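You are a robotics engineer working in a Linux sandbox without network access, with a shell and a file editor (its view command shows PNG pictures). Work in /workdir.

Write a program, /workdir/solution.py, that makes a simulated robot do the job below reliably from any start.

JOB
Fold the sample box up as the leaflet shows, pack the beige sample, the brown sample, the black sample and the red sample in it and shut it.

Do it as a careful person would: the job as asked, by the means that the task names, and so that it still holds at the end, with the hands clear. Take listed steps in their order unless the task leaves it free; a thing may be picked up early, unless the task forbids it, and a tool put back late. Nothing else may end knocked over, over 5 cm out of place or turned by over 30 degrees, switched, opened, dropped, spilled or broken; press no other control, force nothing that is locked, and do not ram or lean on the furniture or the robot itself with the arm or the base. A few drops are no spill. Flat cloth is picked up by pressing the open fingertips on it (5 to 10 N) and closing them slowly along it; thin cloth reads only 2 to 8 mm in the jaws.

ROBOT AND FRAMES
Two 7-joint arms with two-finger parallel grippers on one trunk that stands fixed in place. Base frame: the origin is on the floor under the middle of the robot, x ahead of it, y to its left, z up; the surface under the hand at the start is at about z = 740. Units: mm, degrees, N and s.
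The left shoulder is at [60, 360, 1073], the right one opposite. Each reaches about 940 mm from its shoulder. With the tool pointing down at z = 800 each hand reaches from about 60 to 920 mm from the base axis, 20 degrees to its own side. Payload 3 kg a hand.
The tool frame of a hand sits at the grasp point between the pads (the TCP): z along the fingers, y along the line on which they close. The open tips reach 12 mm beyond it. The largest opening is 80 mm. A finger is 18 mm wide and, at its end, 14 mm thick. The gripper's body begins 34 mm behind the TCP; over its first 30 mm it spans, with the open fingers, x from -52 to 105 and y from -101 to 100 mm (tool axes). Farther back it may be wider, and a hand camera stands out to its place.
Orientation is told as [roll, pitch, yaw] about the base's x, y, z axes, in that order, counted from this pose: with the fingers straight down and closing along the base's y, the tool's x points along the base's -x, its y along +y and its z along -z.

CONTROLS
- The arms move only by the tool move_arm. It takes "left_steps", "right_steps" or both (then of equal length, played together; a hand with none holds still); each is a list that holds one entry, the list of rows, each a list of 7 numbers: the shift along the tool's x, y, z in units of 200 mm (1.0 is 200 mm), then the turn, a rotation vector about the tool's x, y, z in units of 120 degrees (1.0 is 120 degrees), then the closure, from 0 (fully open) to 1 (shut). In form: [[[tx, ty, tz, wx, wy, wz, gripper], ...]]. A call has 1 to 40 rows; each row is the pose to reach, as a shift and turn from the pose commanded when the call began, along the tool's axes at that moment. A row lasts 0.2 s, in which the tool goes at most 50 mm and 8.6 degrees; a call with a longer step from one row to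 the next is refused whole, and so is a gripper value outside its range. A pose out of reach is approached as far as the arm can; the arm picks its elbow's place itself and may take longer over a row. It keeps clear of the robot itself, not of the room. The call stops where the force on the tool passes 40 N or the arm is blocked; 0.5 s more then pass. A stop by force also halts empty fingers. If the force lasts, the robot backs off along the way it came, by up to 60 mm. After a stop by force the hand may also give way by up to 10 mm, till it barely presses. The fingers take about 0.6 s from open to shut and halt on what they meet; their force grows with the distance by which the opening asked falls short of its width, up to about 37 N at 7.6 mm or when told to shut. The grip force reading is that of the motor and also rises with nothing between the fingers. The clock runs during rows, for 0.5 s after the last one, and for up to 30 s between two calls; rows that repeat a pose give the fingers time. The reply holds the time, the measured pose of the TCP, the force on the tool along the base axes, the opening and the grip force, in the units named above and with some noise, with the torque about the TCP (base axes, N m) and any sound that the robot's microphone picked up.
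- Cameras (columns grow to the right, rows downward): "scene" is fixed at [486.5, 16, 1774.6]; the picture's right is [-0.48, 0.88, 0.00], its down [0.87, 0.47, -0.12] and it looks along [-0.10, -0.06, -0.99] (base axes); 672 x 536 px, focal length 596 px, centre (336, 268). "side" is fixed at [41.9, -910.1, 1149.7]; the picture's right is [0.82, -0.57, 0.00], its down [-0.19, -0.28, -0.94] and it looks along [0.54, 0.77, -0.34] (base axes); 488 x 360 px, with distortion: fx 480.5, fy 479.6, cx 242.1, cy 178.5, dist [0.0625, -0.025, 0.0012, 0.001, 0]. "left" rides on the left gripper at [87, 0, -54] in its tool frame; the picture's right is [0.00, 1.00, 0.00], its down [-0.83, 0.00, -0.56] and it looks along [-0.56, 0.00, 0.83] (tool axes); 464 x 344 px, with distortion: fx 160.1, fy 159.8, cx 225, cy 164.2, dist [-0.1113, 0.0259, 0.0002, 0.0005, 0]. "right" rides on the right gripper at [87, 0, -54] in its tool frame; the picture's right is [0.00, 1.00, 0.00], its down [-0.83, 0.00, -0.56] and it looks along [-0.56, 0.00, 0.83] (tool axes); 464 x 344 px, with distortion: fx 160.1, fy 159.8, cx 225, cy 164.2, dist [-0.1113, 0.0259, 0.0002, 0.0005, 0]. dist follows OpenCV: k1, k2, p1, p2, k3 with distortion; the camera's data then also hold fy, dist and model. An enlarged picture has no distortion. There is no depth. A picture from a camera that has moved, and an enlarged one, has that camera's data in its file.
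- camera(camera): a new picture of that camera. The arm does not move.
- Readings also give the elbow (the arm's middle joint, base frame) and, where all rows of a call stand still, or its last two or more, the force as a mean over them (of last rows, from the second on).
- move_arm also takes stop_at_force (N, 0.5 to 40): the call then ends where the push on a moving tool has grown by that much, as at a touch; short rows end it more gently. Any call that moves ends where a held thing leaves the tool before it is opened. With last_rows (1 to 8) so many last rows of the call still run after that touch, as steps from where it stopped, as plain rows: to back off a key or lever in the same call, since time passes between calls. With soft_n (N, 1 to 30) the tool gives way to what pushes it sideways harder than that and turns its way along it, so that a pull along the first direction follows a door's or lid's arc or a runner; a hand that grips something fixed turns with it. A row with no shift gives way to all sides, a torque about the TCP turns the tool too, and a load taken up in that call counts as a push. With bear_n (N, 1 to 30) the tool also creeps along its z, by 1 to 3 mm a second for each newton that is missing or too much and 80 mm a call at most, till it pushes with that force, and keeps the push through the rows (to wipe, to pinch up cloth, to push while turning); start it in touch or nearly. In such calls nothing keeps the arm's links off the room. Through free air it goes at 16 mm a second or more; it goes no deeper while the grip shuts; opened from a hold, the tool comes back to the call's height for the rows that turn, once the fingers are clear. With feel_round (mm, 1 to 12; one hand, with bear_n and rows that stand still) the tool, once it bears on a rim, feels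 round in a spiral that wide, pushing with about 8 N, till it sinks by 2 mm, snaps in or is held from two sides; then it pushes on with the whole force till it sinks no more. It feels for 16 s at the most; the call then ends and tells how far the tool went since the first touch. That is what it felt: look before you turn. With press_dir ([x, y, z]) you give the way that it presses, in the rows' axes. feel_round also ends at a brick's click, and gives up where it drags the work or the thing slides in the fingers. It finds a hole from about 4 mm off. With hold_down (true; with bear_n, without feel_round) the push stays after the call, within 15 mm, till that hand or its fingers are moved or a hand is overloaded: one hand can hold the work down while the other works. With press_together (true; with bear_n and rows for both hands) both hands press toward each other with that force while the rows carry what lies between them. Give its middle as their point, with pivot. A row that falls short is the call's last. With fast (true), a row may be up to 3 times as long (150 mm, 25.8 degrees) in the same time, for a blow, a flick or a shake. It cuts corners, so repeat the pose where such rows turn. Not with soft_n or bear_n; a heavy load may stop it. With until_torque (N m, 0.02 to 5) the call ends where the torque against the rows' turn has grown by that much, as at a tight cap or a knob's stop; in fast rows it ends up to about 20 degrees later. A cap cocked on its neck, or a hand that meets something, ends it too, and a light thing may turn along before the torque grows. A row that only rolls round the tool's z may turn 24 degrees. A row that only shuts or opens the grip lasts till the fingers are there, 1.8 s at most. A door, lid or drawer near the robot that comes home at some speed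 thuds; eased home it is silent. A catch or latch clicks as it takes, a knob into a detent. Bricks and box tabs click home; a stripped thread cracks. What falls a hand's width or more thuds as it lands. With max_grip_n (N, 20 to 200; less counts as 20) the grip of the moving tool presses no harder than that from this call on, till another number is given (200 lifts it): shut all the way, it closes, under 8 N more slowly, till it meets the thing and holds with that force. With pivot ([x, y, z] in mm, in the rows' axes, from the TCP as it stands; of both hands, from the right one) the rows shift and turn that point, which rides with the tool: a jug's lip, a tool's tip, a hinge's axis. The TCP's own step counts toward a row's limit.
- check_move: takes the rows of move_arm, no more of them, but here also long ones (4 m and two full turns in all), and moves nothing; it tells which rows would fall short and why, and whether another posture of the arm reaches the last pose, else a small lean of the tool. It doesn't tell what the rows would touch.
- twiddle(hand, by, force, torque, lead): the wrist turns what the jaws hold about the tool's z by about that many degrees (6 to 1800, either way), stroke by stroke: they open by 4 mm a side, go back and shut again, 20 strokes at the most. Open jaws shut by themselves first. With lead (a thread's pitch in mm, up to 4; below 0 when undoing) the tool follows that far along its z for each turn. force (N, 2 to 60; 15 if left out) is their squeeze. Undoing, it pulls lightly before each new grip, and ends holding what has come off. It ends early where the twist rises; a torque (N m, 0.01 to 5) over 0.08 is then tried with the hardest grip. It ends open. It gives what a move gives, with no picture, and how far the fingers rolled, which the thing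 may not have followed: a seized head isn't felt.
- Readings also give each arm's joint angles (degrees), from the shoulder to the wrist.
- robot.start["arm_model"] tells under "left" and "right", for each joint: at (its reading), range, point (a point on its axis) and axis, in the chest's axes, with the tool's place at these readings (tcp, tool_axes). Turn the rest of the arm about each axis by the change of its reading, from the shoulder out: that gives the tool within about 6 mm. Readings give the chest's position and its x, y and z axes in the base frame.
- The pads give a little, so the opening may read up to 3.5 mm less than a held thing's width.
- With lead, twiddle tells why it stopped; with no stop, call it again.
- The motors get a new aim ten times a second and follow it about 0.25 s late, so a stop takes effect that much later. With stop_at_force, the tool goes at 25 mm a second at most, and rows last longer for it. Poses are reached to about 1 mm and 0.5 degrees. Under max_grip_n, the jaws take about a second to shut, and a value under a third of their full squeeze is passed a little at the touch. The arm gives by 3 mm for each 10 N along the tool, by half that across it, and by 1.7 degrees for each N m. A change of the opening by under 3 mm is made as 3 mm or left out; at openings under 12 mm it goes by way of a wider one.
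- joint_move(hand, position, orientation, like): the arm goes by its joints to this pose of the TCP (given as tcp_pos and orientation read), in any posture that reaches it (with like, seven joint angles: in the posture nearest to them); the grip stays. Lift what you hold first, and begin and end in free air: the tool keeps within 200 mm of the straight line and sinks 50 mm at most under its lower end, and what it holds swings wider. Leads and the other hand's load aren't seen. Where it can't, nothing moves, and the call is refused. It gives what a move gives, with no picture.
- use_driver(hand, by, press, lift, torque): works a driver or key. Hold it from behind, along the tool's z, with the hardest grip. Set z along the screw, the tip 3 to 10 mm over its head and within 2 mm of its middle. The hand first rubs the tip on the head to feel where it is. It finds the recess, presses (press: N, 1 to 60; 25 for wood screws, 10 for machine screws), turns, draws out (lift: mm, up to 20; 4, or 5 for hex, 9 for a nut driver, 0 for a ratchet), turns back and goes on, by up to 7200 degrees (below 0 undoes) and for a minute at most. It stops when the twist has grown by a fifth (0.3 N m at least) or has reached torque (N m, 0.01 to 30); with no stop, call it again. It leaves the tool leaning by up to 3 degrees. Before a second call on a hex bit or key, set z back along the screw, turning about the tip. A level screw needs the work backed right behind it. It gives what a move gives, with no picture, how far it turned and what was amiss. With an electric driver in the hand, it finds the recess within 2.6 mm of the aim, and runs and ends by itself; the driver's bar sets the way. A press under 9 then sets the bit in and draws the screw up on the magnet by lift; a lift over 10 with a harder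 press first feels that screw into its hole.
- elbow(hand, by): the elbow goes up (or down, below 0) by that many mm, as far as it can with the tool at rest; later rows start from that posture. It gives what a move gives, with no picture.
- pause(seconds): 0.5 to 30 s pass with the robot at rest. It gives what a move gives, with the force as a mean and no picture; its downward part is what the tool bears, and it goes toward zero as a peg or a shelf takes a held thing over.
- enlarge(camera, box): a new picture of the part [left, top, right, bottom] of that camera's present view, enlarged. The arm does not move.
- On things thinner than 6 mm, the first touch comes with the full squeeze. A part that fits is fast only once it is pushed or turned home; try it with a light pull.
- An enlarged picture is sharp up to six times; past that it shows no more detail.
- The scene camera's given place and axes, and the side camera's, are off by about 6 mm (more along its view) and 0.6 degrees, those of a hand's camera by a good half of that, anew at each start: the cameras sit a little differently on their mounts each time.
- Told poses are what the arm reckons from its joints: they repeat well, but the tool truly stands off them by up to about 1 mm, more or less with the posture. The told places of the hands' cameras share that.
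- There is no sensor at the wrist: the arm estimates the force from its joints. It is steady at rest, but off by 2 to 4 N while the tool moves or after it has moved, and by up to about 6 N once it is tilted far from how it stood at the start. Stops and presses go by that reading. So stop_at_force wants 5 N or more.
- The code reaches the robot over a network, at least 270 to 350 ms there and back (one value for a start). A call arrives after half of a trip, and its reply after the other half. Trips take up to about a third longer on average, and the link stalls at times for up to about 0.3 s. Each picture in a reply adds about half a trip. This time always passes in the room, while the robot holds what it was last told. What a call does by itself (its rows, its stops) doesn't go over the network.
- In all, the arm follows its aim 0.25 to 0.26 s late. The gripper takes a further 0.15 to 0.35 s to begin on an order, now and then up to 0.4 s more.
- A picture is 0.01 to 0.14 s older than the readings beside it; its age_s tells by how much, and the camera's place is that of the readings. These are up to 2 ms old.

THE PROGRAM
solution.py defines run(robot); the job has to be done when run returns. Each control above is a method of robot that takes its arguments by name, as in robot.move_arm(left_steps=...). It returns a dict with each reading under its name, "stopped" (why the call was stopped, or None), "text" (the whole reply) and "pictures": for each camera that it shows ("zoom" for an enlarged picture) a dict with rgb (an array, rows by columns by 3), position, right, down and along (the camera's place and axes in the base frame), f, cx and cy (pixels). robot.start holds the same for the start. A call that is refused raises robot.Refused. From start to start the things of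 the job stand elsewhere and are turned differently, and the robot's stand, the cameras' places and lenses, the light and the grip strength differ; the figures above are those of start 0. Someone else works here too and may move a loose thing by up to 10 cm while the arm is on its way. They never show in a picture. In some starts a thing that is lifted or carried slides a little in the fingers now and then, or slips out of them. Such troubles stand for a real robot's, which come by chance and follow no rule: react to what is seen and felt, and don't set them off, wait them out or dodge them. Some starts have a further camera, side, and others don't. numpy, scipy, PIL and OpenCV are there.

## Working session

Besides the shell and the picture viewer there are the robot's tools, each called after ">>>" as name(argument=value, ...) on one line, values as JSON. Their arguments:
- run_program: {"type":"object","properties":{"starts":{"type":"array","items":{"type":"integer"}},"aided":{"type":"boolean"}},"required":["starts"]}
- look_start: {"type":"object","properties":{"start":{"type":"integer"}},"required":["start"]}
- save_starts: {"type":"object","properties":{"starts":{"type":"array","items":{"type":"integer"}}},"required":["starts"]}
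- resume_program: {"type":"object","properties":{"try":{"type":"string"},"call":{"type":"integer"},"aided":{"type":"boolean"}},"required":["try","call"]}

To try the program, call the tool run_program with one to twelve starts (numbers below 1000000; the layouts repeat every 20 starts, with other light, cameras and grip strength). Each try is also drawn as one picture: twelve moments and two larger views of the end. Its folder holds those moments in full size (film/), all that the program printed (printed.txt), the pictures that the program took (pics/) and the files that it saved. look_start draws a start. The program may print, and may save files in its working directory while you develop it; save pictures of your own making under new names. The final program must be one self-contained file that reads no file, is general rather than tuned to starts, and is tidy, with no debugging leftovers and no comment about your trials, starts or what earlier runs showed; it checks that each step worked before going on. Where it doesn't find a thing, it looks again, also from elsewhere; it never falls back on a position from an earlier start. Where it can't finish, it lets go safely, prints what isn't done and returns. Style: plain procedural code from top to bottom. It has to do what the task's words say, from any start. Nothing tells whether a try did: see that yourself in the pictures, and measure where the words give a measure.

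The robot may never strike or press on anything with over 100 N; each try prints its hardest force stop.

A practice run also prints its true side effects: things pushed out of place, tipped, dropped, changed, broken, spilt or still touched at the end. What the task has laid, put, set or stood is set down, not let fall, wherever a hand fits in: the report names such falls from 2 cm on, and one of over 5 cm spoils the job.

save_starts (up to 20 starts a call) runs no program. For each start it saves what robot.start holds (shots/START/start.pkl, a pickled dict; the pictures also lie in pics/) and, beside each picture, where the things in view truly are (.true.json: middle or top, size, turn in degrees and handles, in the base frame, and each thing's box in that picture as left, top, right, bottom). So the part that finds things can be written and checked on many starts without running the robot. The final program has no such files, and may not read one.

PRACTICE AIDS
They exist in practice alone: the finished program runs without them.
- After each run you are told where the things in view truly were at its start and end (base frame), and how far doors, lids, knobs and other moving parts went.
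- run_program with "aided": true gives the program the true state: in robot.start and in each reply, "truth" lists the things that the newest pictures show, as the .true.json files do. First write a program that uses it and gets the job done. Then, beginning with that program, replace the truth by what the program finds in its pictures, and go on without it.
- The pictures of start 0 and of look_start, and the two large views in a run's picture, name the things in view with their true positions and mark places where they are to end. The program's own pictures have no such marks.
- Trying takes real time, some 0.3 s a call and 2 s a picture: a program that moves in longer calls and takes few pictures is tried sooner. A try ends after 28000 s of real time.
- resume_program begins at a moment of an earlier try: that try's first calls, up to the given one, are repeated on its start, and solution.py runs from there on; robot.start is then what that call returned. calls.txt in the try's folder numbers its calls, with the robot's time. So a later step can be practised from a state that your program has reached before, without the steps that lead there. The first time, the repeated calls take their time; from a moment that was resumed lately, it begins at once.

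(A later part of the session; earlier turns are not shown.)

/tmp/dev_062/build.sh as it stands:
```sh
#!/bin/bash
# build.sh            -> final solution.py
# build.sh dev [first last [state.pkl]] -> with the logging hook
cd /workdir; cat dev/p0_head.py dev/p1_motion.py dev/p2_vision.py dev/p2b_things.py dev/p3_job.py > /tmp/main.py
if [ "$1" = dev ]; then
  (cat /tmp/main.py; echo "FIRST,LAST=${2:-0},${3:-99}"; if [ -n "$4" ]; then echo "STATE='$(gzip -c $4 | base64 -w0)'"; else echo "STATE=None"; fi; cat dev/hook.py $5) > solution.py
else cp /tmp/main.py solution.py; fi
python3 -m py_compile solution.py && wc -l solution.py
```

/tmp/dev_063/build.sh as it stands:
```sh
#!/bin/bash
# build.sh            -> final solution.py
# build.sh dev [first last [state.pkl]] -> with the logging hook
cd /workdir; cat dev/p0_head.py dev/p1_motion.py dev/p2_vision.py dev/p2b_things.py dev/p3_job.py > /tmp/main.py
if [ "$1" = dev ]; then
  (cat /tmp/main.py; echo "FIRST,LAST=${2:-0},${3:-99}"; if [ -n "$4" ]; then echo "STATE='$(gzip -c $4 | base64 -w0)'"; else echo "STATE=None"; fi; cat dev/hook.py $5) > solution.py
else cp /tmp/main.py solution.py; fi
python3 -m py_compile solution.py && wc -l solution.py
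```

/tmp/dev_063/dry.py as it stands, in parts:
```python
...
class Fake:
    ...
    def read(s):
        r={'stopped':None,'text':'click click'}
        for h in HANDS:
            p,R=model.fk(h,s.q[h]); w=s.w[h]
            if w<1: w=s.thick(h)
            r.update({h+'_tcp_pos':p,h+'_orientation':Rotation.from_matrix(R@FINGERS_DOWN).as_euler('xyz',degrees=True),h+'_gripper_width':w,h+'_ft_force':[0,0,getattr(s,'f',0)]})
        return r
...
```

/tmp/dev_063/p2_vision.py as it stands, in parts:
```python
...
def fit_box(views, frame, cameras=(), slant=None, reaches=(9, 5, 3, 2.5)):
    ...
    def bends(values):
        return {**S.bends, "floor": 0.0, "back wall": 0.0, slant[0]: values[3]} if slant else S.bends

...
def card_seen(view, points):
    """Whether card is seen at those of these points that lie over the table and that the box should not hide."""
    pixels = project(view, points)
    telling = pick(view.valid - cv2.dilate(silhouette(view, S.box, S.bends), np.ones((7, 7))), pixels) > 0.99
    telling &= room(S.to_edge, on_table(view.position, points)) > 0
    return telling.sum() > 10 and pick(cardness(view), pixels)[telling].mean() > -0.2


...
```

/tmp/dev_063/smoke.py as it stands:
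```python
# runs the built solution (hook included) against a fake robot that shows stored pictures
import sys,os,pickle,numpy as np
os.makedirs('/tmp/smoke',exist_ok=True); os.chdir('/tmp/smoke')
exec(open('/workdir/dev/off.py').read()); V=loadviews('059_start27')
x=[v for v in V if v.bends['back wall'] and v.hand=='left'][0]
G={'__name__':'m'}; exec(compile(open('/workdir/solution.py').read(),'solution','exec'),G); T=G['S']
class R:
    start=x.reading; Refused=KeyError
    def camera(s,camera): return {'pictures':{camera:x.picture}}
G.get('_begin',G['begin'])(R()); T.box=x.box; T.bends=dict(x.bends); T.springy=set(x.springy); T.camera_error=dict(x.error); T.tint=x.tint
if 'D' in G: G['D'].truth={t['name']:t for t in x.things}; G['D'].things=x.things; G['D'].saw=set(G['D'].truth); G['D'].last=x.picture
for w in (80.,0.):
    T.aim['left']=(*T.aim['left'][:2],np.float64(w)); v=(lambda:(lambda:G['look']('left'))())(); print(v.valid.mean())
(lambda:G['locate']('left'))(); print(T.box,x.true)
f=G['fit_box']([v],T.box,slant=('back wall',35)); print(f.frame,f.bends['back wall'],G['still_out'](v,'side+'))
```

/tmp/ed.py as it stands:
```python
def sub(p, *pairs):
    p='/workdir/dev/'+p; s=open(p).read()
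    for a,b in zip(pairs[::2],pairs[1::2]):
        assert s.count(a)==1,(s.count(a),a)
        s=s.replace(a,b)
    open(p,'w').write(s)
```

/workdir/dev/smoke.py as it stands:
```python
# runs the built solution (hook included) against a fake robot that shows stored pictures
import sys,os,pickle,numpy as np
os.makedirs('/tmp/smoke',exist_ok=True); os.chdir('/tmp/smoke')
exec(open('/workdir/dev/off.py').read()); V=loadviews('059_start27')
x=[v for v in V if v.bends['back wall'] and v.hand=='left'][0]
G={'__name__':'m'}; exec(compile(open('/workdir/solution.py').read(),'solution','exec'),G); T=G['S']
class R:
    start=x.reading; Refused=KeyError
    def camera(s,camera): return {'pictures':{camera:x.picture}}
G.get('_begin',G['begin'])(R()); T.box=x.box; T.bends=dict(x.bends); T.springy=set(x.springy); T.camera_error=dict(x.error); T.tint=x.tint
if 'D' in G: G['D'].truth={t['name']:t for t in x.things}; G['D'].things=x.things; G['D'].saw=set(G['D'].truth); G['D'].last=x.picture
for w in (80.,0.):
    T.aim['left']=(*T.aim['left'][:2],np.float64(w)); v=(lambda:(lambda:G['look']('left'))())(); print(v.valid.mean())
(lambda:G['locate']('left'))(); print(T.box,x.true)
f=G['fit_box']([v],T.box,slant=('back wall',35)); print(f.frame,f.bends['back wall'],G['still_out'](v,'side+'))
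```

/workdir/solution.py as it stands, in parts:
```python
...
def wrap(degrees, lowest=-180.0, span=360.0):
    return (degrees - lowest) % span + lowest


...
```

```bash
cd /workdir && cat dev/p2b_things.py && sed -n 1,380p dev/p3_job.py
```

```text
# ---------------------------------------------------------------- finding the samples and the free table

# Each sample's top against the table: its log brightness, the root of its redness, and the spread of that.
LOOKS = {"beige": (0.33, 0.34, 0.07), "brown": (-0.33, 0.42, 0.08),
         "black": (-0.42, 0.13, 0.1), "red": (-0.45, 0.85, 0.17)}
WAYS = [(axis, way) for axis in (0, 1) for way in (1, -1)]


def band(image, axis, first, last):
    """Each pixel's mean over the pixels from first to last steps further along an axis."""
    steps = np.arange(-np.ceil(max(abs(first), abs(last))), np.ceil(max(abs(first), abs(last))) + 1)
    kernel = np.clip(np.minimum(steps - min(first, last), max(first, last) - steps) + 1, 0, 1)
    kernel = (kernel / kernel.sum()).astype(np.float32)
    return cv2.filter2D(image, -1, kernel[:, None] if axis == 0 else kernel[None], borderType=cv2.BORDER_CONSTANT)


def outer_edges(view, ticks, frame):
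    """For each way out of a block that stands square to the frame: where its outline may run, and where
    the view can tell.  A side that faces the camera ends at its foot, any other at its top."""
    eye, step, slopes, valid = within(view.position, frame), ticks[1] - ticks[0], [], []
    for height in (0.5, SAMPLE[2] - 0.5):
        pixels = project(view, place(grid(ticks, ticks, height), frame))
        colour = pick(view.colour, pixels)
        slopes.append([np.sqrt(cv2.Sobel(colour, -1, axis, 1 - axis) ** 2 @ np.ones(3, np.float32)) / 8
                       for axis in (0, 1)])
        valid.append(pick(view.valid, pixels))
    edges = {}
    for axis, way in WAYS:
        facing = np.expand_dims(way * (eye[axis] - ticks) > 0, 1 - axis)
        slope, seen = np.where(facing, slopes[0][axis], slopes[1][axis]), np.where(facing, *valid)
        beyond = band(slope, axis, 3 * way, 6 * way)
        crest = slope / (cv2.dilate(slope, np.ones((5, 1) if axis == 0 else (1, 5))) + 1e-4)
        sharp = np.clip((slope - beyond - 0.01) / (beyond + 0.025), 0, 1) * crest ** 2 * seen
        if step < 2:
            sharp = 0.77 * cv2.dilate(sharp, np.ones((3, 1) if axis == 0 else (1, 3)))
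        edges[axis, way] = 1.5 * band(sharp, axis, -1.6 / step, 1.6 / step), seen
    return edges


def find_samples(views, middle, span, step):
    """Blocks of a sample's size within span of middle, the most likely first."""
    ticks = np.arange(-int(span / step), int(span / step) + 1) * step
    found = []
    for yaw in np.arange(0, 90, 2.5 * step):
        frame = (*middle, yaw)
        edges = [outer_edges(view, ticks, frame) for view in views]
        edges = {key: sum(e[key][0] for e in edges) / np.maximum(sum(e[key][1] for e in edges), 1) for key in WAYS}
        for size, quarter in ((SAMPLE[:2], 0), (SAMPLE[1::-1], 90)):
            score = 1
            for axis, way in WAYS:
                run, out = 0.42 * size[1 - axis] / step, way * (size[axis] / 2 - 0.7) / step
                score = score * band(band(edges[axis, way], 1 - axis, -run, run), axis, out, out)
            for i, j in np.argwhere((score == cv2.dilate(score, np.ones((15, 15)))) & (score > 0.02)):
                found.append((score[i, j], np.array([*place([ticks[i], ticks[j], 0], frame)[:2], yaw + quarter])))
    samples = []
    for score, frame in sorted(found, key=lambda item: -item[0]):
        if all(np.linalg.norm(frame[:2] - other.frame[:2]) > 40 for other in samples):
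            samples.append(SimpleNamespace(frame=frame, score=score, colour=top_colour(views, frame)))
    return samples


def top_colour(views, frame):
    """Brightness, redness and warmth of a sample's top, against the table's."""
    top = place(grid(np.linspace(-27, 27, 10), np.linspace(-17, 17, 7), SAMPLE[2]), frame)
    around = place(grid(np.linspace(-80, 80, 12), np.linspace(-70, 70, 12)), frame)
    found = []
    for view in views:
        colours = [pick(view.colour, project(view, points))[pick(view.valid, project(view, points)) > 0.99]
                   for points in (top, around)]
        if len(colours[0]) > top[..., 0].size / 2:
            found.append([np.percentile(colours[0][:, 1], 30) - np.median(colours[1][:, 1]),
                          *(np.median(chroma(colours[0]), 0) - S.tint[view.hand])])
    return np.mean(found, 0) if found else np.zeros(3)


CELL = 4.0
MAP = grid(np.arange(150, 1050, CELL), np.arange(-750, 600, CELL), TABLE)


def disc(radius):
    return cv2.getStructuringElement(cv2.MORPH_ELLIPSE, (2 * int(radius / CELL) + 1,) * 2)


def map_table(views):
    """Finds the table top as the smooth stretch of its tint round the blank, and the leaflet as the
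    large gap in that stretch."""
    blank = np.zeros(MAP.shape[:2], np.uint8)
    for name, (axes, origin) in list(panel_frames(S.box, {}).items())[1:]:
        paint(blank, (CORNERS[name] @ axes.T + origin - MAP[0, 0])[:, 1::-1] / CELL)
    blank, bare = cv2.dilate(blank, disc(24)), np.zeros_like(blank)
    for view in views:
        colour = cv2.GaussianBlur(view.colour, (0, 0), 1)
        slope = np.hypot(cv2.Sobel(colour, -1, 1, 0), cv2.Sobel(colour, -1, 0, 1)).max(2) / 8
        plain = (slope < 0.04) & (np.abs(cv2.blur(chroma(colour), (3, 3)) - S.tint[view.hand]) < [0.055, 0.08]).all(2)
        plain = (pick(plain * view.valid, project(view, MAP)) > 0.5).astype(np.uint8)
        count, labels, stats, _ = cv2.connectedComponentsWithStats(cv2.morphologyEx(plain, cv2.MORPH_OPEN, disc(8)))
        for label in range(1, count):
            if stats[label, cv2.CC_STAT_AREA] * CELL ** 2 > 150 ** 2 and blank[labels == label].any():
                bare[labels == label] = 1
    if not bare.any():
        raise GiveUp("the table top was not found")
    top = np.zeros_like(bare)
    paint(top, np.argwhere(cv2.morphologyEx(bare, cv2.MORPH_OPEN, disc(24)))[:, ::-1])
    hidden = cv2.morphologyEx(top & ~(bare | blank) & 1, cv2.MORPH_OPEN, disc(16))
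    _, labels, stats, _ = cv2.connectedComponentsWithStats(hidden)
    behind = MAP[..., 0] > S.box[0] + 100
    sizes = np.bincount(labels[behind & (labels > 0)], minlength=1)
    leaflet = (labels == sizes.argmax()) & (labels > 0)
    S.to_edge = cv2.distanceTransform(top, cv2.DIST_L2, 5) * CELL
    S.to_leaflet = cv2.distanceTransform((~leaflet).astype(np.uint8), cv2.DIST_L2, 5) * CELL


def room(distances, points):
    """Looks points of the base frame up in one of the table's distance maps."""
    cells = np.round((np.asarray(points)[..., :2] - MAP[0, 0, :2]) / CELL).astype(int)
    cells = np.clip(cells, 0, np.array(distances.shape) - 1)
    return distances[cells[..., 0], cells[..., 1]]


def see_samples(views, middle, span, step):
    """Notes where the samples that aren't packed yet lie, as far as the views show; returns their colours."""
    found = [sample for sample in find_samples(views, middle, span, step)
             if sample.score > 0.15 and room(S.to_edge, sample.frame) > 0 and room(S.to_leaflet, sample.frame) > 0]
    wanted = [colour for colour in COLOURS if colour not in S.packed]
    costs = np.full((len(wanted), len(found) + len(wanted)), 12.0)
    for i, colour in enumerate(wanted):
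        brightness, redness, spread = LOOKS[colour]
        for j, sample in enumerate(found):
            moved = np.linalg.norm(sample.frame[:2] - S.samples[colour][:2]) if colour in S.samples else 0
            costs[i, j] = (((sample.colour[0] - brightness) / 0.35) ** 2 + min(moved / 30, 2) + 0.8 / sample.score
                           + ((np.sqrt(max(sample.colour[1], 0)) - redness) / spread) ** 2 - 2)
            costs[i, j] += sum(99 if other in S.packed else 4 for other, frame in S.samples.items()
                               if other != colour and np.linalg.norm(sample.frame[:2] - frame[:2]) < 20)
    seen = {wanted[i]: found[j].frame for i, j in zip(*linear_sum_assignment(costs)) if j < len(found)}
    S.samples.update(seen)
    return set(seen)


# ---------------------------------------------------------------- getting ready

def survey():
    """Finds the blank and the table from high up, with both hands' cameras."""
    views = []
    for x, tilt in ((620, 0), (470, 20)):
        move_both(at([x, 200, 335], lean(0, 0, tilt), 80, BASE), at([x, -200, 335], lean(0, 0, tilt), 80, BASE), rest=2)
        views += [look(hand) for hand in HANDS]
    S.tint = {hand: table_tint([view for view in views if view.hand == hand]) for hand in HANDS}
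    fits = [fit_box([view], search_box(view, (520, -150, 0), 300, np.arange(-60, 61, 3))) for view in views]
    fit = max(fits, key=lambda fit: fit.hits)
    if fit.hits < 60:
        raise Hitch("the blank was not seen")
    S.box = fit.frame
    map_table(views)
    return views


def calibrate_cameras():
    """Looks at the blank from two heights, with the hands turned two ways, which shows how the cameras sit."""
    def station(hand, height):
        return at([x, y + (120 if hand == "left" else -200), height], lean(yaws[hand]), 80, BASE)

    x, y = np.clip(S.box[0], 450, 640), np.clip(S.box[1], -270, -60)
    views = []
    for yaws in ({"right": 90, "left": -90}, {"right": 180, "left": 0}):
        for hand in yaws:
            swing(hand, station(hand, 200))
        for height in (70, 200):
            play({hand: station(hand, height) for hand in HANDS}, rest=2)
            views += [look(hand) for hand in HANDS]
    start = fit_box(views[-1:], search_box(views[-1], S.box, 130, S.box[2] + np.arange(-39, 40, 3)))
    fit = fit_box(views, start.frame, cameras=HANDS, reaches=(12, 7, 4, 2, 2))
    if fit.share < 0.7:
        S.camera_error = {hand: np.zeros(6) for hand in HANDS}
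        raise Hitch("the views of the blank do not agree")
    S.box = fit.frame


def look_for_samples(wanted, views=()):
    """Looks from one place after another till the wanted samples are seen."""
    missing = set(wanted) - (see_samples(views, (570, 110), 400, 2) if views else set())
    for x, y, yaw in ((580, 200, 0), (480, 160, -180), (580, 260, -90), (680, 120, 0), (560, -40, 0), (440, 0, -180)):
        if not missing:
            return
        move("left", raised("left", 290))
        swing("left", at([x, y, 290], lean(yaw), 80, BASE))
        missing -= see_samples([look("left")], (x, y), 330, 2)
    if missing:
        raise GiveUp(f"could not find the {' and '.join(sorted(missing))} sample")


def work_place():
    """The box's place for folding: square, between the arms, on the table and clear of the leaflet."""
    hands_reach = [(232, -90, 0), (232, -20, 0), (215, -270, 0), (215, -200, 0), (195, 130, 0), (140, 190, 0)]
    chosen = None
    for x in range(350, 670, 5):
        frame = np.array([x, np.interp(x, (360, 410), (0, WORK_Y)), 0.0])
        gap = room(S.to_leaflet, place(hands_reach, frame)).min()
        if chosen is not None and gap < np.interp(x, (380, 420), (4, 14)):
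            break
        chosen = frame
        if x >= WORK_X and room(S.to_edge, frame) > 170 or x >= 600 and room(S.to_edge, frame) > 115:
            break
    return chosen


def rectangle_gap(points, frame, low, high):
    """How far points of the base frame lie outside a rectangle that is given in another frame."""
    local = within(points, frame)[..., :2]
    beyond = np.maximum(np.subtract(low, local), local - high)
    return np.linalg.norm(np.maximum(beyond, 0), axis=-1) + np.minimum(beyond.max(-1), 0)


def out_of_the_way(points):
    """By how much samples at these points keep clear of the blank's way, the folding and the leaflet."""
    gaps = [rectangle_gap(points, S.box + share * (S.work - S.box), (-140, -325), (140, 190)) - 55
            for share in np.linspace(0, 1, 9)]
    gaps += [rectangle_gap(points, S.work, (-180, -360), (180, 240)) - 45, room(S.to_leaflet, points) - 120,
             740 - np.linalg.norm(points[..., :2] - SHOULDER["left"], axis=-1)]
    return np.min(gaps, axis=0)


def leaflet_gap(start, end):
    """How near the straight way between two points comes to the leaflet."""
    start, end = np.asarray(start)[..., :2], np.asarray(end)[..., :2]
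    return np.min([room(S.to_leaflet, start + share * (end - start)) for share in np.linspace(0, 1, 12)], axis=0)


def best_grip(colour, lengthwise_only):
    """The grip on a sample that leaves the hand most room: (frame, lean, opening, sample's width, room).
    For a sample far from the shoulder or close to it, the wrist leans toward a middling reach."""
    x, y, yaw = S.samples[colour]
    half = np.array(SAMPLE[:2]) / 2
    out = np.array([x, y]) - SHOULDER["left"]
    reach = np.linalg.norm(out)
    grips = []
    for quarter in (90, 270) if lengthwise_only else (0, 90, 180, 270):
        frame = np.array([x, y, wrap(yaw + quarter, -225)])
        span = SAMPLE[0] if quarter % 180 else SAMPLE[1]
        opening = min(80, span + 20)
        outward = out @ [cos(frame[2]), sin(frame[2])] / reach
        tilt = 0.0 if 300 < reach < 760 else -18.0 if (outward > 0) == (reach > 500) else 30.0
        wrist = reach + 207 * sin(tilt) * outward
        fingers = place([(u, s * (opening / 2 + v), 0) for u in (-10, 0, 10) for v in (0, 7, 15)
                         for s in (1, -1)], frame)
        body = place(np.add(HAND_OUTLINE, [tilt, 0, 0]), frame)
        gaps = [rectangle_gap(fingers, other, -half, half).min() for name, other in S.samples.items() if name != colour]
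        gaps += [room(S.to_leaflet, body).min() - 5, 785 - wrist, wrist - 280, 15]
        if S.bends["front wall"]:
            gaps.append(np.abs(rectangle_gap(fingers, S.box, *TRAY)).min() - 4)
        grips.append((min(gaps) - abs(frame[2] + 45) / 40, (frame, tilt, opening, span, min(gaps))))
    return max(grips, key=lambda grip: grip[0])[1]


def hover(frame, tilt, opening, height):
    """Brings the left hand over a sample.  From afar it swings there above whatever is in the way, and comes
    to a sample near the shoulder from further out."""
    pose = at([0, 0, height], lean(0, 0, tilt), opening, frame)
    if np.linalg.norm(pose[0] - S.aim["left"][0]) > 130 or np.linalg.norm(turn_between(pose, S.aim["left"])) > 40:
        travel = 120 if leaflet_gap(S.aim["left"][0], frame) > 170 else 290
        out = frame[:2] - SHOULDER["left"]
        further = frame + [*out * max(0, 400 / np.linalg.norm(out) - 1), 0]
        move("left", raised("left", travel))
        swing("left", at([0, 0, travel], lean(0, 0, tilt), opening, further))
    settle("left", pose)


def take(colour, lengthwise_only):
    """Picks a sample up with the left hand and returns the grip, or None if it can't be taken squarely by its ends
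    when that is asked."""
    for count in range(6):
        frame, tilt, opening, span, gap = best_grip(colour, lengthwise_only)
        if lengthwise_only and (gap < 2 or tilt):
            return None
        hover(frame, tilt, opening, 40 if count else 90)
        before = S.samples[colour]
        if colour not in see_samples([look("left")], frame[:2], 160, 1):
            look_for_samples([colour])
        if count and np.linalg.norm(S.samples[colour][:2] - before[:2]) < 4:
            break
    frame, tilt, opening, span, gap = best_grip(colour, lengthwise_only)
    hover(frame, tilt, opening, 30)
    low = GRIP_HEIGHT + 9 * abs(sin(tilt))
    if not lower(at([0, 0, low], lean(0, 0, tilt), opening, frame)):
        raise Hitch(f"the fingers came down on something at the {colour} sample")
    set_opening("left", 0)
    if abs(width("left") - span + 1) > 4:
        set_opening("left", 80)
        raise Hitch(f"the {colour} sample is not between the fingers")
    return frame, tilt, opening, span


def lower(pose):
    """Lowers the left hand till it touches something; tells whether it came within 3 mm of the pose."""
    for _ in range(4):
        before = measured("left")[0][2]
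        if not feel("left", pose, 5, 7) or measured("left")[0][2] - pose[0][2] < 3:
            return True
        if before - measured("left")[0][2] < 1:
            break
    return False


def check_hold(colour, span):
    """If the sample is lost, the fingers open and that is a hitch."""
    if abs(width("left") - span + 1) > 5:
        set_opening("left", 80)
        S.samples[colour][:2] = S.aim["left"][0][:2]
        raise Hitch("the sample slipped out of the fingers")


def carry(colour, way, span):
    """Carries the held sample along a way."""
    stopped = move("left", way, 25, rest=1, may_stop=True)
    check_hold(colour, span)
    if stopped:
        move("left", [raised("left", 75), (way[-1][0] + 45 * UP, *way[-1][1:]), way[-1]], 25, rest=1, may_stop=True)
        check_hold(colour, span)


def at_the_tray(frame):
    """Whether a sample there has to be lifted over the walls to get away."""
    return S.bends["front wall"] and rectangle_gap([*frame[:2], TABLE], S.box, *TRAY) < 45


def put_aside(colour, grip):
    """Sets the held sample down on the nearest free spot that is out of the way."""
    frame, tilt, opening, span = grip
    spots = grid(np.arange(300, 820, 10), np.arange(100, 480, 10), TABLE).reshape(-1, 3)
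    margins = [out_of_the_way(spots), room(S.to_edge, spots) - 55,
               np.linalg.norm(spots[:, :2] - SHOULDER["left"], axis=1) - 380,
               leaflet_gap(frame, spots) - min(120, room(S.to_leaflet, frame)) + 10]
    margins += [np.linalg.norm(spots[:, :2] - other[:2], axis=1) - 100 for name, other in S.samples.items()
                if name != colour]
    value = np.minimum(np.min(margins, axis=0), 10) - np.linalg.norm(spots[:, :2] - frame[:2], axis=1) / 50
    spot = np.array([*spots[value.argmax(), :2], frame[2]])
    low = GRIP_HEIGHT + 9 * abs(sin(tilt))
    height = low + (70 if at_the_tray(S.aim["left"][0]) else 25)
    carry(colour, [raised("left", height), at([0, 0, height], lean(0, 0, tilt), 0, spot)], span)
    lower(at([0, 0, low - 1], lean(0, 0, tilt), 0, spot))
    set_opening("left", opening)
    S.samples[colour] = np.array([*spot[:2], S.samples[colour][2]])
    move("left", raised("left", 60))


def park(colour):
    put_aside(colour, take(colour, False))


def clear_the_way():
    """Parks the samples that lie in the way, those first that the fingers have most room at."""
    for _ in range(8):
        in_the_way = [colour for colour, (x, y, _) in S.samples.items() if out_of_the_way(np.array([x, y, TABLE])) < -8]
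        if not in_the_way:
            return
        colour = max(in_the_way, key=lambda colour: min(best_grip(colour, False)[4], 8) + S.samples[colour][1] / 100)
        attempt(f"move the {colour} sample aside", park, colour)


def slide_blank():
    """Slides the blank to the work place under a fingertip of each hand."""
    def pads(frame, height):
        poses = {}
        for hand, y, outward in (("left", 40, 12), ("right", -220, -12)):
            far = np.linalg.norm(place([0, y, 0], start)[:2] - SHOULDER[hand]) > 690
            poses[hand] = at([0, y, height], turn(UP, -frame[2]) @ lean(0, outward, -15 if far else 15), 0, frame)
        return poses

    start = S.box
    withdraw_both()
    for hand in ("right", "left"):
        swing(hand, pads(start, 110)[hand])
    for _ in range(14):
        locate("right")
        off = S.work - S.box
        if abs(off[0]) < 6 and abs(off[1]) < 10 and abs(off[2]) < 2:
            return
        start = S.box
        play(pads(start, 14), rest=1)
        play(pads(start, 3.5), 4)
        count = int((np.linalg.norm(off[:2]) + 3.5 * abs(off[2])) / 12) + 2
        frames = [start + off * share for share in np.arange(1, count + 1) / count]
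        play({hand: [pads(frame, 3.5)[hand] for frame in frames] for hand in HANDS}, rest=1, may_stop=True, bear_n=12)
        S.box = min(frames, key=lambda frame: sum(np.linalg.norm(pose[0] - S.aim[hand][0])
                                                  for hand, pose in pads(frame, 3.5).items()))
        move_both(raised("left", 110), raised("right", 110), rest=1)
        for hand in HANDS:
            aim_where_it_is(hand)
    raise Hitch("the blank does not follow the fingers")


# ---------------------------------------------------------------- folding

# Where a hand holds the card down, the Y and height from which it looks beforehand, and from where the
# other hand, which works, looks at the card.
ON_FRONT = SimpleNamespace(hand="left", point=(0, 95), attitude=lean(0, 0, 10), opening=80, lookout=(95, 130),
                           worker="right", viewpoint=((0, -200, 150), lean(90)))
ON_BACK = SimpleNamespace(hand="right", point=(0, -100), attitude=lean(180, 0, -10), opening=80, lookout=(-100, 130),
                          worker="left", viewpoint=((0, 115, 130), lean(-90)))
ON_LID_END = SimpleNamespace(hand="right", point=(20, -270), attitude=lean(90, -19), opening=0, lookout=(-268, 80),
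                             worker="left", viewpoint=((0, -130, 200), lean(-90, 8)))
ON_LID = SimpleNamespace(hand="left", point=(0, -171), attitude=lean(-90, 13), opening=0, lookout=(-110, 200),
                         worker="right", viewpoint=((40, -280, 140), lean(90, -8)))


def hold_down(spot):
    """Has one hand press on the flat card, unless it does so already."""
    def fingers(height):
        return at([*spot.point, height], spot.attitude, spot.opening)

    hand = spot.hand
    if S.holds.get(hand) is spot:
        return
    withdraw_both()
    swing(hand, at([spot.point[0], *spot.lookout], spot.attitude, spot.opening), droop=60 if spot is ON_LID_END else 35)
    locate(hand)
    settle(hand, [fingers(spot.lookout[1] - 30), fingers(9.5)])
    before = force(hand)
    move(hand, fingers(4 - 0.3 * HOLD_FORCE), 3, may_stop=True)
    press_down(hand, spot)
    sideways = (force(hand) - before) * [1, 1, 0]
    if np.linalg.norm(sideways) > 3:
        press_down(hand, spot, 0.3 * sideways)


def inspect(spot, opening=0):
    """With the card held down at a spot, the other hand looks where the box is; returns the view."""
    hold_down(spot)
    pose = at(*spot.viewpoint, opening)
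    if np.linalg.norm(pose[0] - S.aim[spot.worker][0]) > 15:
        swing(spot.worker, pose)
    view = locate(spot.worker)
    if np.linalg.norm(tip_of(spot.hand)[:2] - spot.point) > 9:
        raise Hitch("the card has moved under the holding hand")
    return view


def touch_table(hand, pose_at):
    """The height at which the fingertips meet the table, felt for along pose_at(height); beyond the
    table's edge, the height at which they would."""
    expected = 0.4 + 10 * np.linalg.norm(pose_at(0)[1][:2, 2])
    settle(hand, [pose_at(height) for height in (70, 10, 4)])
    for _ in range(3):
        if not feel(hand, pose_at(-2.5), 0.7, 5):
            break
        touch = (measured(hand)[0] - pose_at(0)[0])[2]
        if touch < expected + 0.6:
            return touch
    return expected


def crease(spot, name, along, attitude, top, seconds, rest, attitude_over=None):
    """Folds a panel with the back of the closed fingers: lifts it by its edge, gets under it, bends it
    over to top and waits there, so that it springs back to about rest."""
    _, hinge, way, outline = PANELS[name]
    way = np.array([*way, 0.0])
    root = np.array([*hinge, 0.0]) + along * (1 - np.abs(way) - UP)
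    depth = max((np.array([*corner, 0.0]) - root) @ way for corner in outline)
    attitude_over = attitude if attitude_over is None else attitude_over

    def finger(out, height, attitude=attitude):
        back = attitude[:, 1] * np.sign(attitude[:, 1] @ way)
        return at(root + out * way + height * UP + 14 * back, attitude)

    def arc(radius, angles, attitude=attitude):
        return [finger(radius * cos(angle), radius * sin(angle) + table, attitude) for angle in angles]

    hand = spot.worker
    inspect(spot)
    swing(hand, finger(depth + 7, 100))
    unloaded = force(hand)
    table = touch_table(hand, lambda height: finger(depth + 7, height))
    ears = [child for child, panel in PANELS.items() if panel[0] == name]
    S.springy |= {name, *ears}
    S.bends.update({name: rest, **dict.fromkeys(ears, -25.0)})
    move(hand, [finger(depth + out, table + 0.3) for out in (7, 0, -3, -6)]
         + arc(depth - 7, (10, 20, 30, 40, 48)), 6, rest=1)
    move(hand, [finger(depth + 4, table + 0.65 * depth), finger(depth + 4, table + 2.3)], 10, rest=1)
    under = [finger(depth * cos(angle) - 4.2, table + max(1.7, depth * (sin(angle) - 0.25)))
             for angle in (15, 22, 31, 40, 50, 62, 75)]
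    if feel(hand, under[:4], 6, 14):
        raise Hitch("the finger did not get under the panel")
    move(hand, under[4:], 6)
    move(hand, arc(0.765 * depth, np.linspace(90, top, 6), attitude_over), 8, rest=1)
    wait(seconds)
    push = np.linalg.norm(force(hand) - unloaded)
    move(hand, arc(0.765 * depth, [110], attitude_over) + [finger(22, 0.8 * depth), finger(22, 100)], 15)
    if name.startswith("side") and push < 4 or still_out(inspect(spot), name):
        raise Hitch("the finger missed the panel")


def fold_side(end):
    crease(ON_FRONT, "side" + end, -55, lean(90, -5), 161, 8, 88)


def fold_ear(hand, name):
    """Swings an ear in between the sides with the pad of the outer finger."""
    spot = ON_FRONT if hand == "right" else ON_BACK
    across, along = (1 if name.endswith("+") else -1), (1 if hand == "left" else -1)

    def pad(inward, out, height, tilt=0, opening=46):
        attitude = lean(-90 * along, 5 * along, across * tilt)
        return at([across * (63.6 - inward), along * (78.2 + out), height], attitude, opening)

    inspect(spot, 80)
    swing(hand, pad(-28, 44, 100, 6, 80), droop=70 if across < 0 and S.box[0] < 450 else 35)
    if hand == "right" and across < 0 and S.box[0] < 400:
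        settle(hand, pad(-28, 44, 13, 6, 80), 25)
    else:
        settle(hand, [pad(-37, 44, 55, 3, 80), pad(-37, 44, 13, 3, 80)], 25)
    move(hand, pad(-28, 44, 13, 6), rest=2)
    S.bends[name] = 84.0
    move(hand, [pad(36 * sin(angle) - 5, 36 * cos(angle) + 10, 13, 6) for angle in (-10, 5, 20, 35, 50)]
               + [pad(32, 24, 17, 3), pad(43, 10, 22)], 8)
    move(hand, [pad(10 + 36 * sin(angle), 10 + 36 * cos(angle), 22) for angle in np.linspace(105, 155, 4)], 10, rest=6)
    move(hand, [pad(44, 0, 22), pad(44, 8, 100)], 15)
    if still_out(inspect(spot, 46), name):
```

```bash
cd /workdir && sed -n 380,790p dev/p3_job.py
```

```text
    if still_out(inspect(spot, 46), name):
        raise Hitch("the ear still stands out")


def straighten_sides():
    """Nudges both sides upright, so that the ears lie low enough for the front wall to roll over them."""
    inspect(ON_BACK, 36)
    for across in (-1, 1):
        move("left", [at([across * 94, 52, height], lean(-90, 8), 36) for height in (90, 33)])
        move("left", at([across * 70, 52, 33], lean(-90, 8), 36), 6, rest=2)
        move("left", [at([across * 84, 52, height], lean(-90, 8), 36) for height in (33, 90)], 15)


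def finger_edge(y, height, tilt, opening, x, to_far, back=0):
    """The left hand across the front wall, with the tip of its rear finger at y and height: the pad's
    corner, or with back=14 the back's."""
    reach = back + opening / 2
    return at([x, y + reach * cos(tilt), height - reach * sin(tilt)], lean(0, tilt, to_far), opening)


def front_lies_flat():
    return still_out(look("left"), "inner wall", "wall top", "front wall")


def raise_front_wall():
    """Lifts the front strip by its edge, hooks the front finger behind it and stands the wall up."""
    hinge, depth = 81.6, 102.2

    def finger(out, height):
        return finger_edge(hinge + out, height, 0, 0, 45, 6, back=14)

    def hook(out, height, x=45, to_far=0):
        return at([x, hinge + out - 40 * cos(20), height + table + 40 * sin(20)], lean(0, 20, to_far), 80)

    table = touch_table("left", lambda height: finger(depth + 7, height))
    move("left", [finger(depth + out, table + 0.3) for out in (7, 0, -3, -6)]
         + [finger((depth - 7 - angle / 4) * cos(angle), (depth - 7 - angle / 4) * sin(angle) + table)
            for angle in (6, 12, 20, 28, 36)], 8, rest=5)
    move("left", [finger(depth + 10, 60), hook(depth + 8, 60), hook(depth + 8, 6)], 20, rest=1)
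    move("left", [hook(96, 7), hook(82, 18), hook(66, 42), hook(42, 62, 52, 5), hook(14, 68, 58, 10),
                  hook(0, 70, 58, 10)], 8, rest=15)
    move("left", [hook(45, 66, 58, 10), hook(75, 66, 58, 10), hook(75, 130, 58, 10)], 15)
    settle("left", at([45, 170, 130], lean(0, 0, 6), 80))
    if front_lies_flat():
        raise Hitch("the front wall still lies flat")


def roll_front_wall():
    """Stands the front wall up and curls the strip over it, till the inner wall hangs between the fingers.  The
    finger pushes close to the wall's top at first, so that the narrow strip there folds and forces the ears down.
    A strip that is curled already is straddled instead."""
    if S.bends["inner wall"]:
        move("left", [finger_edge(y, z, 38, 80, 58, 10) for y, z in ((66, 130), (66, 64))], 20, rest=1)
        move("left", [finger_edge(23, 79, 38, 80, 58, 10), finger_edge(51, 57, 38, 44, 58, 10)], 6, rest=1)
    else:
        move("left", [finger_edge(y, z, 25, 70, 58, 10, 14) for y, z in ((150, 125), (150, 62), (118, 66))], 20, rest=1)
        move("left", [finger_edge(y, z, 25, 70, 58, 10, 14) for y, z in ((90, 71), (76, 69), (66, 63), (60, 57))], 6)
        push_through("left", [finger_edge(y, z, 25, 70, 58, 10) for y, z in ((72, 45), (60, 46), (48, 47))], 3, 3)
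    push_through("left", [finger_edge(48, 47, 25, 44, 58, 10), finger_edge(43, 40, 12, 44, 58, 10),
                          finger_edge(42, 25, 0, 44, 58, 10)], 5, 1)
    S.bends["inner wall"] = 65.0
    push_through("left", [finger_edge(50, 16, 0, 34, 52, 5), finger_edge(54, 10, 0, 30, 52, 5)], 3, 1)


def press_tabs_home():
    """Pinches the inner wall against the front wall, which brings the tabs over their slots, and rocks the hand
    if they stick on the floor; then the fingers only guide the walls, while the hand's body presses on their top."""
    def astride(y, height, opening, tilt=0):
        return at([52, y, height], lean(0, tilt, 5), opening)

    for y in (78.3, 79.5, 77, 78.3):
        move("left", astride(76, 10, 0), 3, rest=8, may_stop=True)
        aim_where_it_is("left")
        move("left", shifted("left", opening=0), rest=3, may_stop=True)
        if width("left") > 12.5:
            move("left", astride(76, 12, 0, 10), 1, rest=8, may_stop=True)
            move("left", astride(76, 10, 0), 1, rest=3, may_stop=True)
        if not 6 < width("left") < 12.5:
            raise Hitch(f"the front wall is {width('left'):.0f} mm thick between the fingers")
        S.box[:2] = place([0, tip_of("left")[1] - 78.3, 0], S.box)[:2]
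        move("left", astride(78.3, tip_of("left")[2] - 4, 0), 2, may_stop=True)
        move("left", shifted("left", opening=9), rest=4, may_stop=True)
        move("left", astride(y, tip_of("left")[2] - 11.5, 9), 1.5, rest=3, may_stop=True)
        if S.clicks < 2:
            move("left", astride(78.3, 5, 16), 4, rest=3, may_stop=True)
        if S.clicks >= 2:
            return
    raise Hitch("the tabs were not heard to click")


def lock_front_wall():
    """Rolls the inner wall over the ears and pushes its tabs home."""
    hold_down(ON_BACK)
    swing("left", at([45, 170, 130], lean(0, 0, 6)))
    S.springy |= {"front wall", "wall top", "inner wall", "tab+", "tab-"}
    S.bends.update({"front wall": 50.0, "wall top": 30.0})
    if not S.bends["inner wall"] and front_lies_flat():
        raise_front_wall()
    roll_front_wall()
    try:
        press_tabs_home()
    finally:
        move("left", shifted("left", UP * 5, width("left") + 24), 2, rest=3, may_stop=True)
    move("left", raised("left", 75))
    S.springy = {"back ear+", "back ear-"}
    S.bends.update({"front wall": 89.5, "wall top": 84.0, "inner wall": 95.0, "side+": 89.5, "side-": 89.5,
                    "front ear+": 90.0, "front ear-": 90.0})


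def astride_front(tilt, opening=0, above=0):
    """The right hand across the front wall, with the tray tipped back by tilt."""
    to_far = np.interp(S.box[0], (400, 600), (18, 0))
    hinge = np.array([0, -81.6, CARD / 2])
    tip = [10, 78.3, 9 + 0.35 * to_far + above]
    return at(hinge + turn([1, 0, 0], tilt) @ (tip - hinge), lean(0, -tilt, to_far), opening)


def see_how_it_rests():
    """Looks whether the box rests on its floor or on its lid, and how steeply the other part stands up."""
    withdraw_both()
    swing("left", at([0, -30, 230], lean(-90), 80))
    view, S.springy = look("left"), {"back ear+", "back ear-"}
    fits = [fit_box([view], S.box, slant=(panel, angle))
            for panel in ("floor", "back wall") for angle in (5, 20, 35, 50, 65)]
    fit = max(fits, key=lambda fit: 2 * fit.hits - fit.expected)
    if fit.share < 0.6:
        raise Lost("the box was not seen clearly")
    S.box, S.bends = fit.frame, fit.bends
    S.springy |= set(PANELS) - LID_PANELS if S.bends["floor"] else LID_PANELS


def grip_front_wall():
    tilt = S.bends["floor"]
    withdraw_both()
    swing("right", astride_front(tilt, 40, 160), flare=0)
    if not tilt:
        locate("right")
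    settle("right", [astride_front(tilt, 40, 60), astride_front(tilt, 40)], 25)
    set_opening("right", 0)
    if not 6 < width("right") < 12.5:
        raise Hitch("the front wall is not between the fingers")


def tip_tray(to):
    """Turns the tray, held by its front wall, about the back wall's hinge."""
    tilts = np.linspace(S.bends["floor"], to, int(abs(to - S.bends["floor"]) / 6) + 2)
    arc = [astride_front(tilt) for tilt in tilts]
    move("right", arc[1:], 20, rest=1, may_stop=True)
    S.bends["floor"] = tilts[np.argmin([np.linalg.norm(pose[0] - S.aim["right"][0]) for pose in arc])]


def let_tray_go():
    set_opening("right", 40)
    move("right", astride_front(S.bends["floor"], 40, 60))
    move("right", raised("right", 280))
    swing("right", at([40, -380, 280], lean(90), 0))
    see_how_it_rests()


def raise_back_wall():
    """Tips the tray on its back, so that the table bends the back wall up square to the floor.  The crease then
    keeps the tray up at a slant, while the lid lies flat."""
    grip_front_wall()
    tip_tray(90)
    wait(6)
    tip_tray(SLANT + 3)
    let_tray_go()
    if S.bends["floor"] < 24:
        raise Hitch("the tray has sunk back")


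def hold_lid(spot):
    """Holds the lid down at a spot; if the tray has come down on its floor, it is first tipped back again."""
    if S.holds.get(spot.hand) is not spot:
        see_how_it_rests()
        if S.bends["floor"] < 24:
            raise_back_wall()
    hold_down(spot)


def fold_near_wing():
    hold_lid(ON_LID_END)
    crease(ON_LID_END, "wing-", -220, lean(-90, 7), 156, 6, 90)


def fold_far_wing():
    hold_lid(ON_LID)
    crease(ON_LID, "wing+", -243, lean(90, -10), 156, 6, 90)


def fold_flap():
    """The flap is folded less far, so that it will spring against the inner wall and keep the lid shut."""
    hold_lid(ON_LID)
    crease(ON_LID, "flap", 50, lean(180, 0, 5), 134, 4, 76, lean(180, -10, 5))


def set_tray_down():
    """Sets the tray back on its floor; the lid rises with it."""
    see_how_it_rests()
    if S.bends["floor"]:
        grip_front_wall()
        tip_tray(6)
        feel("right", astride_front(0), 4, 8)
        S.bends.update({"floor": 0.0, "back wall": SLANT})
        let_tray_go()
    if S.bends["back wall"] < 18:
        raise Hitch("the lid does not stand up")


# ---------------------------------------------------------------- packing and shutting

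# Where each sample goes in the tray, with the hand's yaw: three side by side and one across behind them.
SLOTS = {"beige": (-53, 8, 0), "brown": (0, 8, 0), "black": (53, 8, 0), "red": (0, -53, -90)}


def set_in_slot(colour, grip):
    """Carries the held sample low over the table, lifts it over the front wall and sets it down in its slot."""
    frame, _, _, span = grip
    x, y, yaw = SLOTS[colour]
    if at_the_tray(frame):
        way = [raised("left", 70)]
    else:
        start = within([*frame[:2], TABLE], S.box)
        way = [raised("left", 30), at([start[0], max(start[1], 150), 30], lean(frame[2] - S.box[2])),
               at([0, 160, 30], lean(0)), at([0, 145, 70], lean(0))]
    for _ in range(3):
        before = S.box
        carry(colour, way + [at([0, 40, 70], lean(-90))], span)
        locate("left")
        way = []
        if np.linalg.norm(S.box - before) < 4:
            break
    for nudge in ((0, 0), (0, -3), (0, 3), (3, 0), (-3, 0)):
        carry(colour, [at([x + nudge[0], y + nudge[1], 66], lean(yaw))], span)
        aim_where_it_is("left")
        lower(at([x + nudge[0], y + nudge[1], CARD + GRIP_HEIGHT - 1], lean(yaw)))
        if tip_of("left")[2] < CARD + GRIP_HEIGHT + 7:
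            break
    else:
        raise Hitch("the sample finds no room in the box")
    check_hold(colour, span)
    S.samples[colour] = np.array([*place(tip_of("left"), S.box)[:2], S.box[2] + yaw + 90])
    set_opening("left", 73)
    S.packed.append(colour)
    move("left", raised("left", 110))


def pack(colour):
    """Takes a sample by its ends and packs it; after a hitch, a sample that is still held is set down."""
    grip = take(colour, True)
    if grip is None:
        park(colour)
        grip = take(colour, True)
    if grip is None:
        raise Hitch("there is no room to take the sample by its ends")
    try:
        set_in_slot(colour, grip)
    except Hitch:
        if S.aim["left"][2] < 1:
            move("left", raised("left", 75))
            put_aside(colour, grip)
        raise


def on_lid(wall, lid, radius):
    """Y and height of a point on the outside of the lid, with the back wall and the lid bent by these angles."""
    both = wall + lid
    return (-81.6 - 47 * cos(wall) - radius * cos(both) - CARD / 2 * sin(both),
            CARD / 2 + 47 * sin(wall) + radius * sin(both) - CARD / 2 * cos(both))


def from_behind(y, height, tilt):
    """The right hand's closed fingers, leaning back, with the front corner of their tips at y and height."""
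    return at([0, y - 9 * cos(tilt), height - 9 * sin(tilt)], lean(90, -tilt))


def from_front(y, height, tilt):
    """The left hand's closed fingers, leaning forward, with the rear corner of their tips at y and height."""
    return at([0, y + 9 * cos(tilt), height - 9 * sin(tilt)], lean(-90, tilt))


def behind_lid(steps):
    return [from_behind(*on_lid(wall, lid, radius), tilt) for wall, lid, radius, tilt in steps]


def stand_back_wall():
    """The right fingertips push the lid upright by its end, then go down behind it and push by its hinge:
    there the wall has to follow."""
    move("right", raised("right", 280))
    swing("right", from_behind(-370, 280, 40))
    settle("right", [from_behind(y, z, 40) for y, z in ((-330, 140), (-300, 62), (-280, 62))], 30)
    move("right", behind_lid([(36, 4, 130, 40), (50, 15, 125, 40), (62, 18, 125, 40), (72, 22, 125, 40)])
         + [from_behind(-96, 112, 40), from_behind(-118, 54, 40)], 12)
    move("right", [from_behind(y, height, 40) for y, height in ((-105, 59), (-93, 64), (-76, 67))], 6, rest=1)


def lid_stands_up():
    """Finds the box from the front, then looks from behind whether its lid hides the table beyond the front wall."""
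    S.bends.update({"back wall": 88.0, "lid": 92.0, "flap": 88.0})
    settle("right", at([0, -60, 200], lean(90), 80))
    settle("left", at([0, 170, 130], lean(-90)))
    locate("left")
    withdraw("left")
    wait(3)
    return card_seen(look("right"), place(grid(np.linspace(-60, 60, 12), np.linspace(135, 170, 12)), S.box))


def shut_lid():
    """The right hand swings the lid over; the left steadies the tray, then tucks the flap inside."""
    swing("left", at([0, 60, 190], lean(-90)))
    locate("left")
    settle("left", [from_front(130, 140, 35), from_front(75, 62, 35)])
    move("left", from_front(75, 49, 35), 2, rest=1)
    stand_back_wall()
    move("right", behind_lid([(89, 35, 35, 35), (89, 48, 50, 30), (89, 58, 65, 25), (89, 63, 72, 25)]), 8, rest=1)
    move("left", [from_front(88, 62, 35), from_front(105, 80, 25)], 10)
    move("right", behind_lid([(89, 68, 76, 25)]), 8, rest=1)
    move("left", [from_front(y, z, 25) for y, z in ((90, 82), (75, 80), (66, 76))], 6, rest=1)
    move_both([from_front(y, z, 25) for y, z in ((67, 66), (68, 58), (71, 58))],
              behind_lid([(89, 73, 78, 25), (89, 79, 80, 25), (89, 84, 81, 25)]), 4, rest=1)
    move("left", [from_front(88, 62, 25), from_front(150, 90, 25)], 10)
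    feel("right", behind_lid([(90, 87, 82, 20), (90, 97, 84, 15)]), 4, 25)
    pressed = tip_of("right")[2]
    wait(8)
    move("right", raised("right", 80), 15)
    if lid_stands_up() or pressed > 54:
        raise Hitch("the lid is not down")


# ---------------------------------------------------------------- the job

def get_ready():
    views = attempt("find the blank", survey)
    attempt("measure the blank", calibrate_cameras)
    map_table(views)
    look_for_samples(COLOURS, views)
    S.work = work_place()
    swing("right", at([480, -400, 200], lean(0), 0, BASE))
    clear_the_way()
    attempt("slide the blank to its place", slide_blank)


def fold_sides():
    for end in "+-":
        attempt("fold a side up", fold_side, end)


def fold_ears():
    for hand, name in (("right", "back ear-"), ("right", "back ear+"), ("left", "front ear+"), ("left", "front ear-")):
        attempt(f"fold a {name[:-1]} in", fold_ear, hand, name)


def fold_front():
    attempt("straighten the sides", straighten_sides)
    attempt("lock the front wall", lock_front_wall)


def fold_back():
    attempt("raise the back wall", raise_back_wall)


def fold_lid():
    attempt("fold the near wing", fold_near_wing)
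    attempt("fold the far wing", fold_far_wing)
    attempt("fold the flap", fold_flap)
    attempt("set the tray down", set_tray_down)


def pack_samples():
    for colour in COLOURS:
        attempt(f"pack the {colour} sample", pack, colour)


def shut():
    attempt("shut the lid", shut_lid)


STEPS = [("laying the blank out", get_ready), ("folding the sides", fold_sides), ("folding the ears", fold_ears),
         ("locking the front wall", fold_front), ("raising the back wall", fold_back),
         ("folding the wings and the flap", fold_lid), ("packing the samples", pack_samples),
         ("shutting the lid", shut)]


def begin(robot):
    S.robot, S.reading = robot, robot.start
    S.aim = {hand: measured(hand) for hand in HANDS}
    S.camera_error = {hand: np.zeros(6) for hand in HANDS}
    S.box, S.to_edge = np.array([500.0, 0.0, 0.0]), np.ones(MAP.shape[:2])
    S.bends, S.springy = dict.fromkeys(PANELS, 0.0), set()
    S.holds, S.samples, S.packed, S.clicks = {}, {}, [], 0


def run(robot):
    begin(robot)
    for index, (_, step) in enumerate(STEPS):
        try:
            step()
        except (GiveUp, Hitch, robot.Refused) as trouble:
            print(f"Stopped: {trouble}.  Not done: {', '.join(name for name, _ in STEPS[index:])}.")
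            break
    else:
        print("The box is folded, packed and shut.")
    withdraw_both()
```

```bash
cd /workdir && cat /tmp/ed.py && python3 - <<'E'
exec(open('/tmp/ed.py').read())
sub('p2_vision.py','slant[0]: values[3]} if slant','slant[0]: wrap(values[3])} if slant')
sub('p2_vision.py','return telling.sum() > 10 and','return telling.sum() > 28 and')
E
dev/build.sh && awk 'length>120' solution.py && python3 dev/smoke.py 2>&1 | tail -8; grep -n "CARD" runs/063_start*/log.txt | awk '{print}' | head -60
```

```text
def sub(p, *pairs):
    p='/workdir/dev/'+p; s=open(p).read()
    for a,b in zip(pairs[::2],pairs[1::2]):
        assert s.count(a)==1,(s.count(a),a)
        s=s.replace(a,b)
    open(p,'w').write(s)
1473 solution.py
0.8980138
0.8165103
[436.65 -21.49  -2.59] [437.32 -20.88  -2.63]
[436.65 -21.5   -2.6 ] 35.0 False
runs/063_start41/log.txt:157:CARD 11 -1.00
runs/063_start41/log.txt:172:CARD 19 -1.00
runs/063_start41/log.txt:186:CARD 56 -1.00
runs/063_start41/log.txt:197:CARD 58 -1.00
runs/063_start41/log.txt:218:CARD 98 -1.00
runs/063_start41/log.txt:231:CARD 92 -1.00
runs/063_start41/log.txt:242:CARD 144 1.00
runs/063_start41/log.txt:251:CARD 144 -1.00
runs/063_start41/log.txt:321:CARD 56 -1.00
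runs/063_start41/log.txt:351:CARD 79 -1.00
runs/063_start41/log.txt:365:CARD 132 -1.00
runs/063_start41/log.txt:492:CARD 84 -1.00
runs/063_start44/log.txt:116:CARD 10 -1.00
runs/063_start44/log.txt:130:CARD 16 -1.00
runs/063_start44/log.txt:142:CARD 56 -1.00
runs/063_start44/log.txt:153:CARD 57 -1.00
runs/063_start44/log.txt:174:CARD 92 -1.00
runs/063_start44/log.txt:185:CARD 95 -1.00
runs/063_start44/log.txt:196:CARD 144 1.00
runs/063_start44/log.txt:205:CARD 144 -1.00
runs/063_start44/log.txt:274:CARD 53 -1.00
runs/063_start44/log.txt:304:CARD 79 -1.00
runs/063_start44/log.txt:318:CARD 132 -0.95
runs/063_start44/log.txt:431:CARD 77 -1.00
runs/063_start45/log.txt:116:CARD 5 -1.00
runs/063_start45/log.txt:131:CARD 21 -1.00
runs/063_start45/log.txt:145:CARD 54 -1.00
runs/063_start45/log.txt:156:CARD 64 -1.00
runs/063_start45/log.txt:177:CARD 99 -1.00
runs/063_start45/log.txt:190:CARD 97 -1.00
runs/063_start45/log.txt:201:CARD 144 1.00
runs/063_start45/log.txt:210:CARD 144 -1.00
runs/063_start45/log.txt:278:CARD 57 -1.00
runs/063_start45/log.txt:307:CARD 69 -1.00
runs/063_start45/log.txt:321:CARD 132 -1.00
runs/063_start45/log.txt:434:CARD 84 -1.00
runs/063_start49/log.txt:107:CARD 8 -1.00
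runs/063_start49/log.txt:121:CARD 17 -1.00
runs/063_start49/log.txt:135:CARD 62 -1.00
runs/063_start49/log.txt:146:CARD 63 -1.00
runs/063_start49/log.txt:167:CARD 96 -1.00
runs/063_start49/log.txt:178:CARD 95 -1.00
runs/063_start49/log.txt:189:CARD 144 1.00
runs/063_start49/log.txt:198:CARD 144 -1.00
runs/063_start49/log.txt:266:CARD 56 -1.00
runs/063_start49/log.txt:296:CARD 77 -1.00
runs/063_start49/log.txt:310:CARD 132 -1.00
runs/063_start49/log.txt:443:CARD 72 -1.00
runs/063_start52/log.txt:120:CARD 17 -1.00
runs/063_start52/log.txt:134:CARD 18 -1.00
runs/063_start52/log.txt:146:CARD 48 -1.00
runs/063_start52/log.txt:157:CARD 48 -1.00
runs/063_start52/log.txt:178:CARD 95 -1.00
runs/063_start52/log.txt:189:CARD 98 -1.00
runs/063_start52/log.txt:200:CARD 144 1.00
runs/063_start52/log.txt:209:CARD 144 -1.00
runs/063_start52/log.txt:277:CARD 57 -1.00
runs/063_start52/log.txt:307:CARD 80 -1.00
runs/063_start52/log.txt:321:CARD 132 -1.00
runs/063_start52/log.txt:445:CARD 84 -1.00
```

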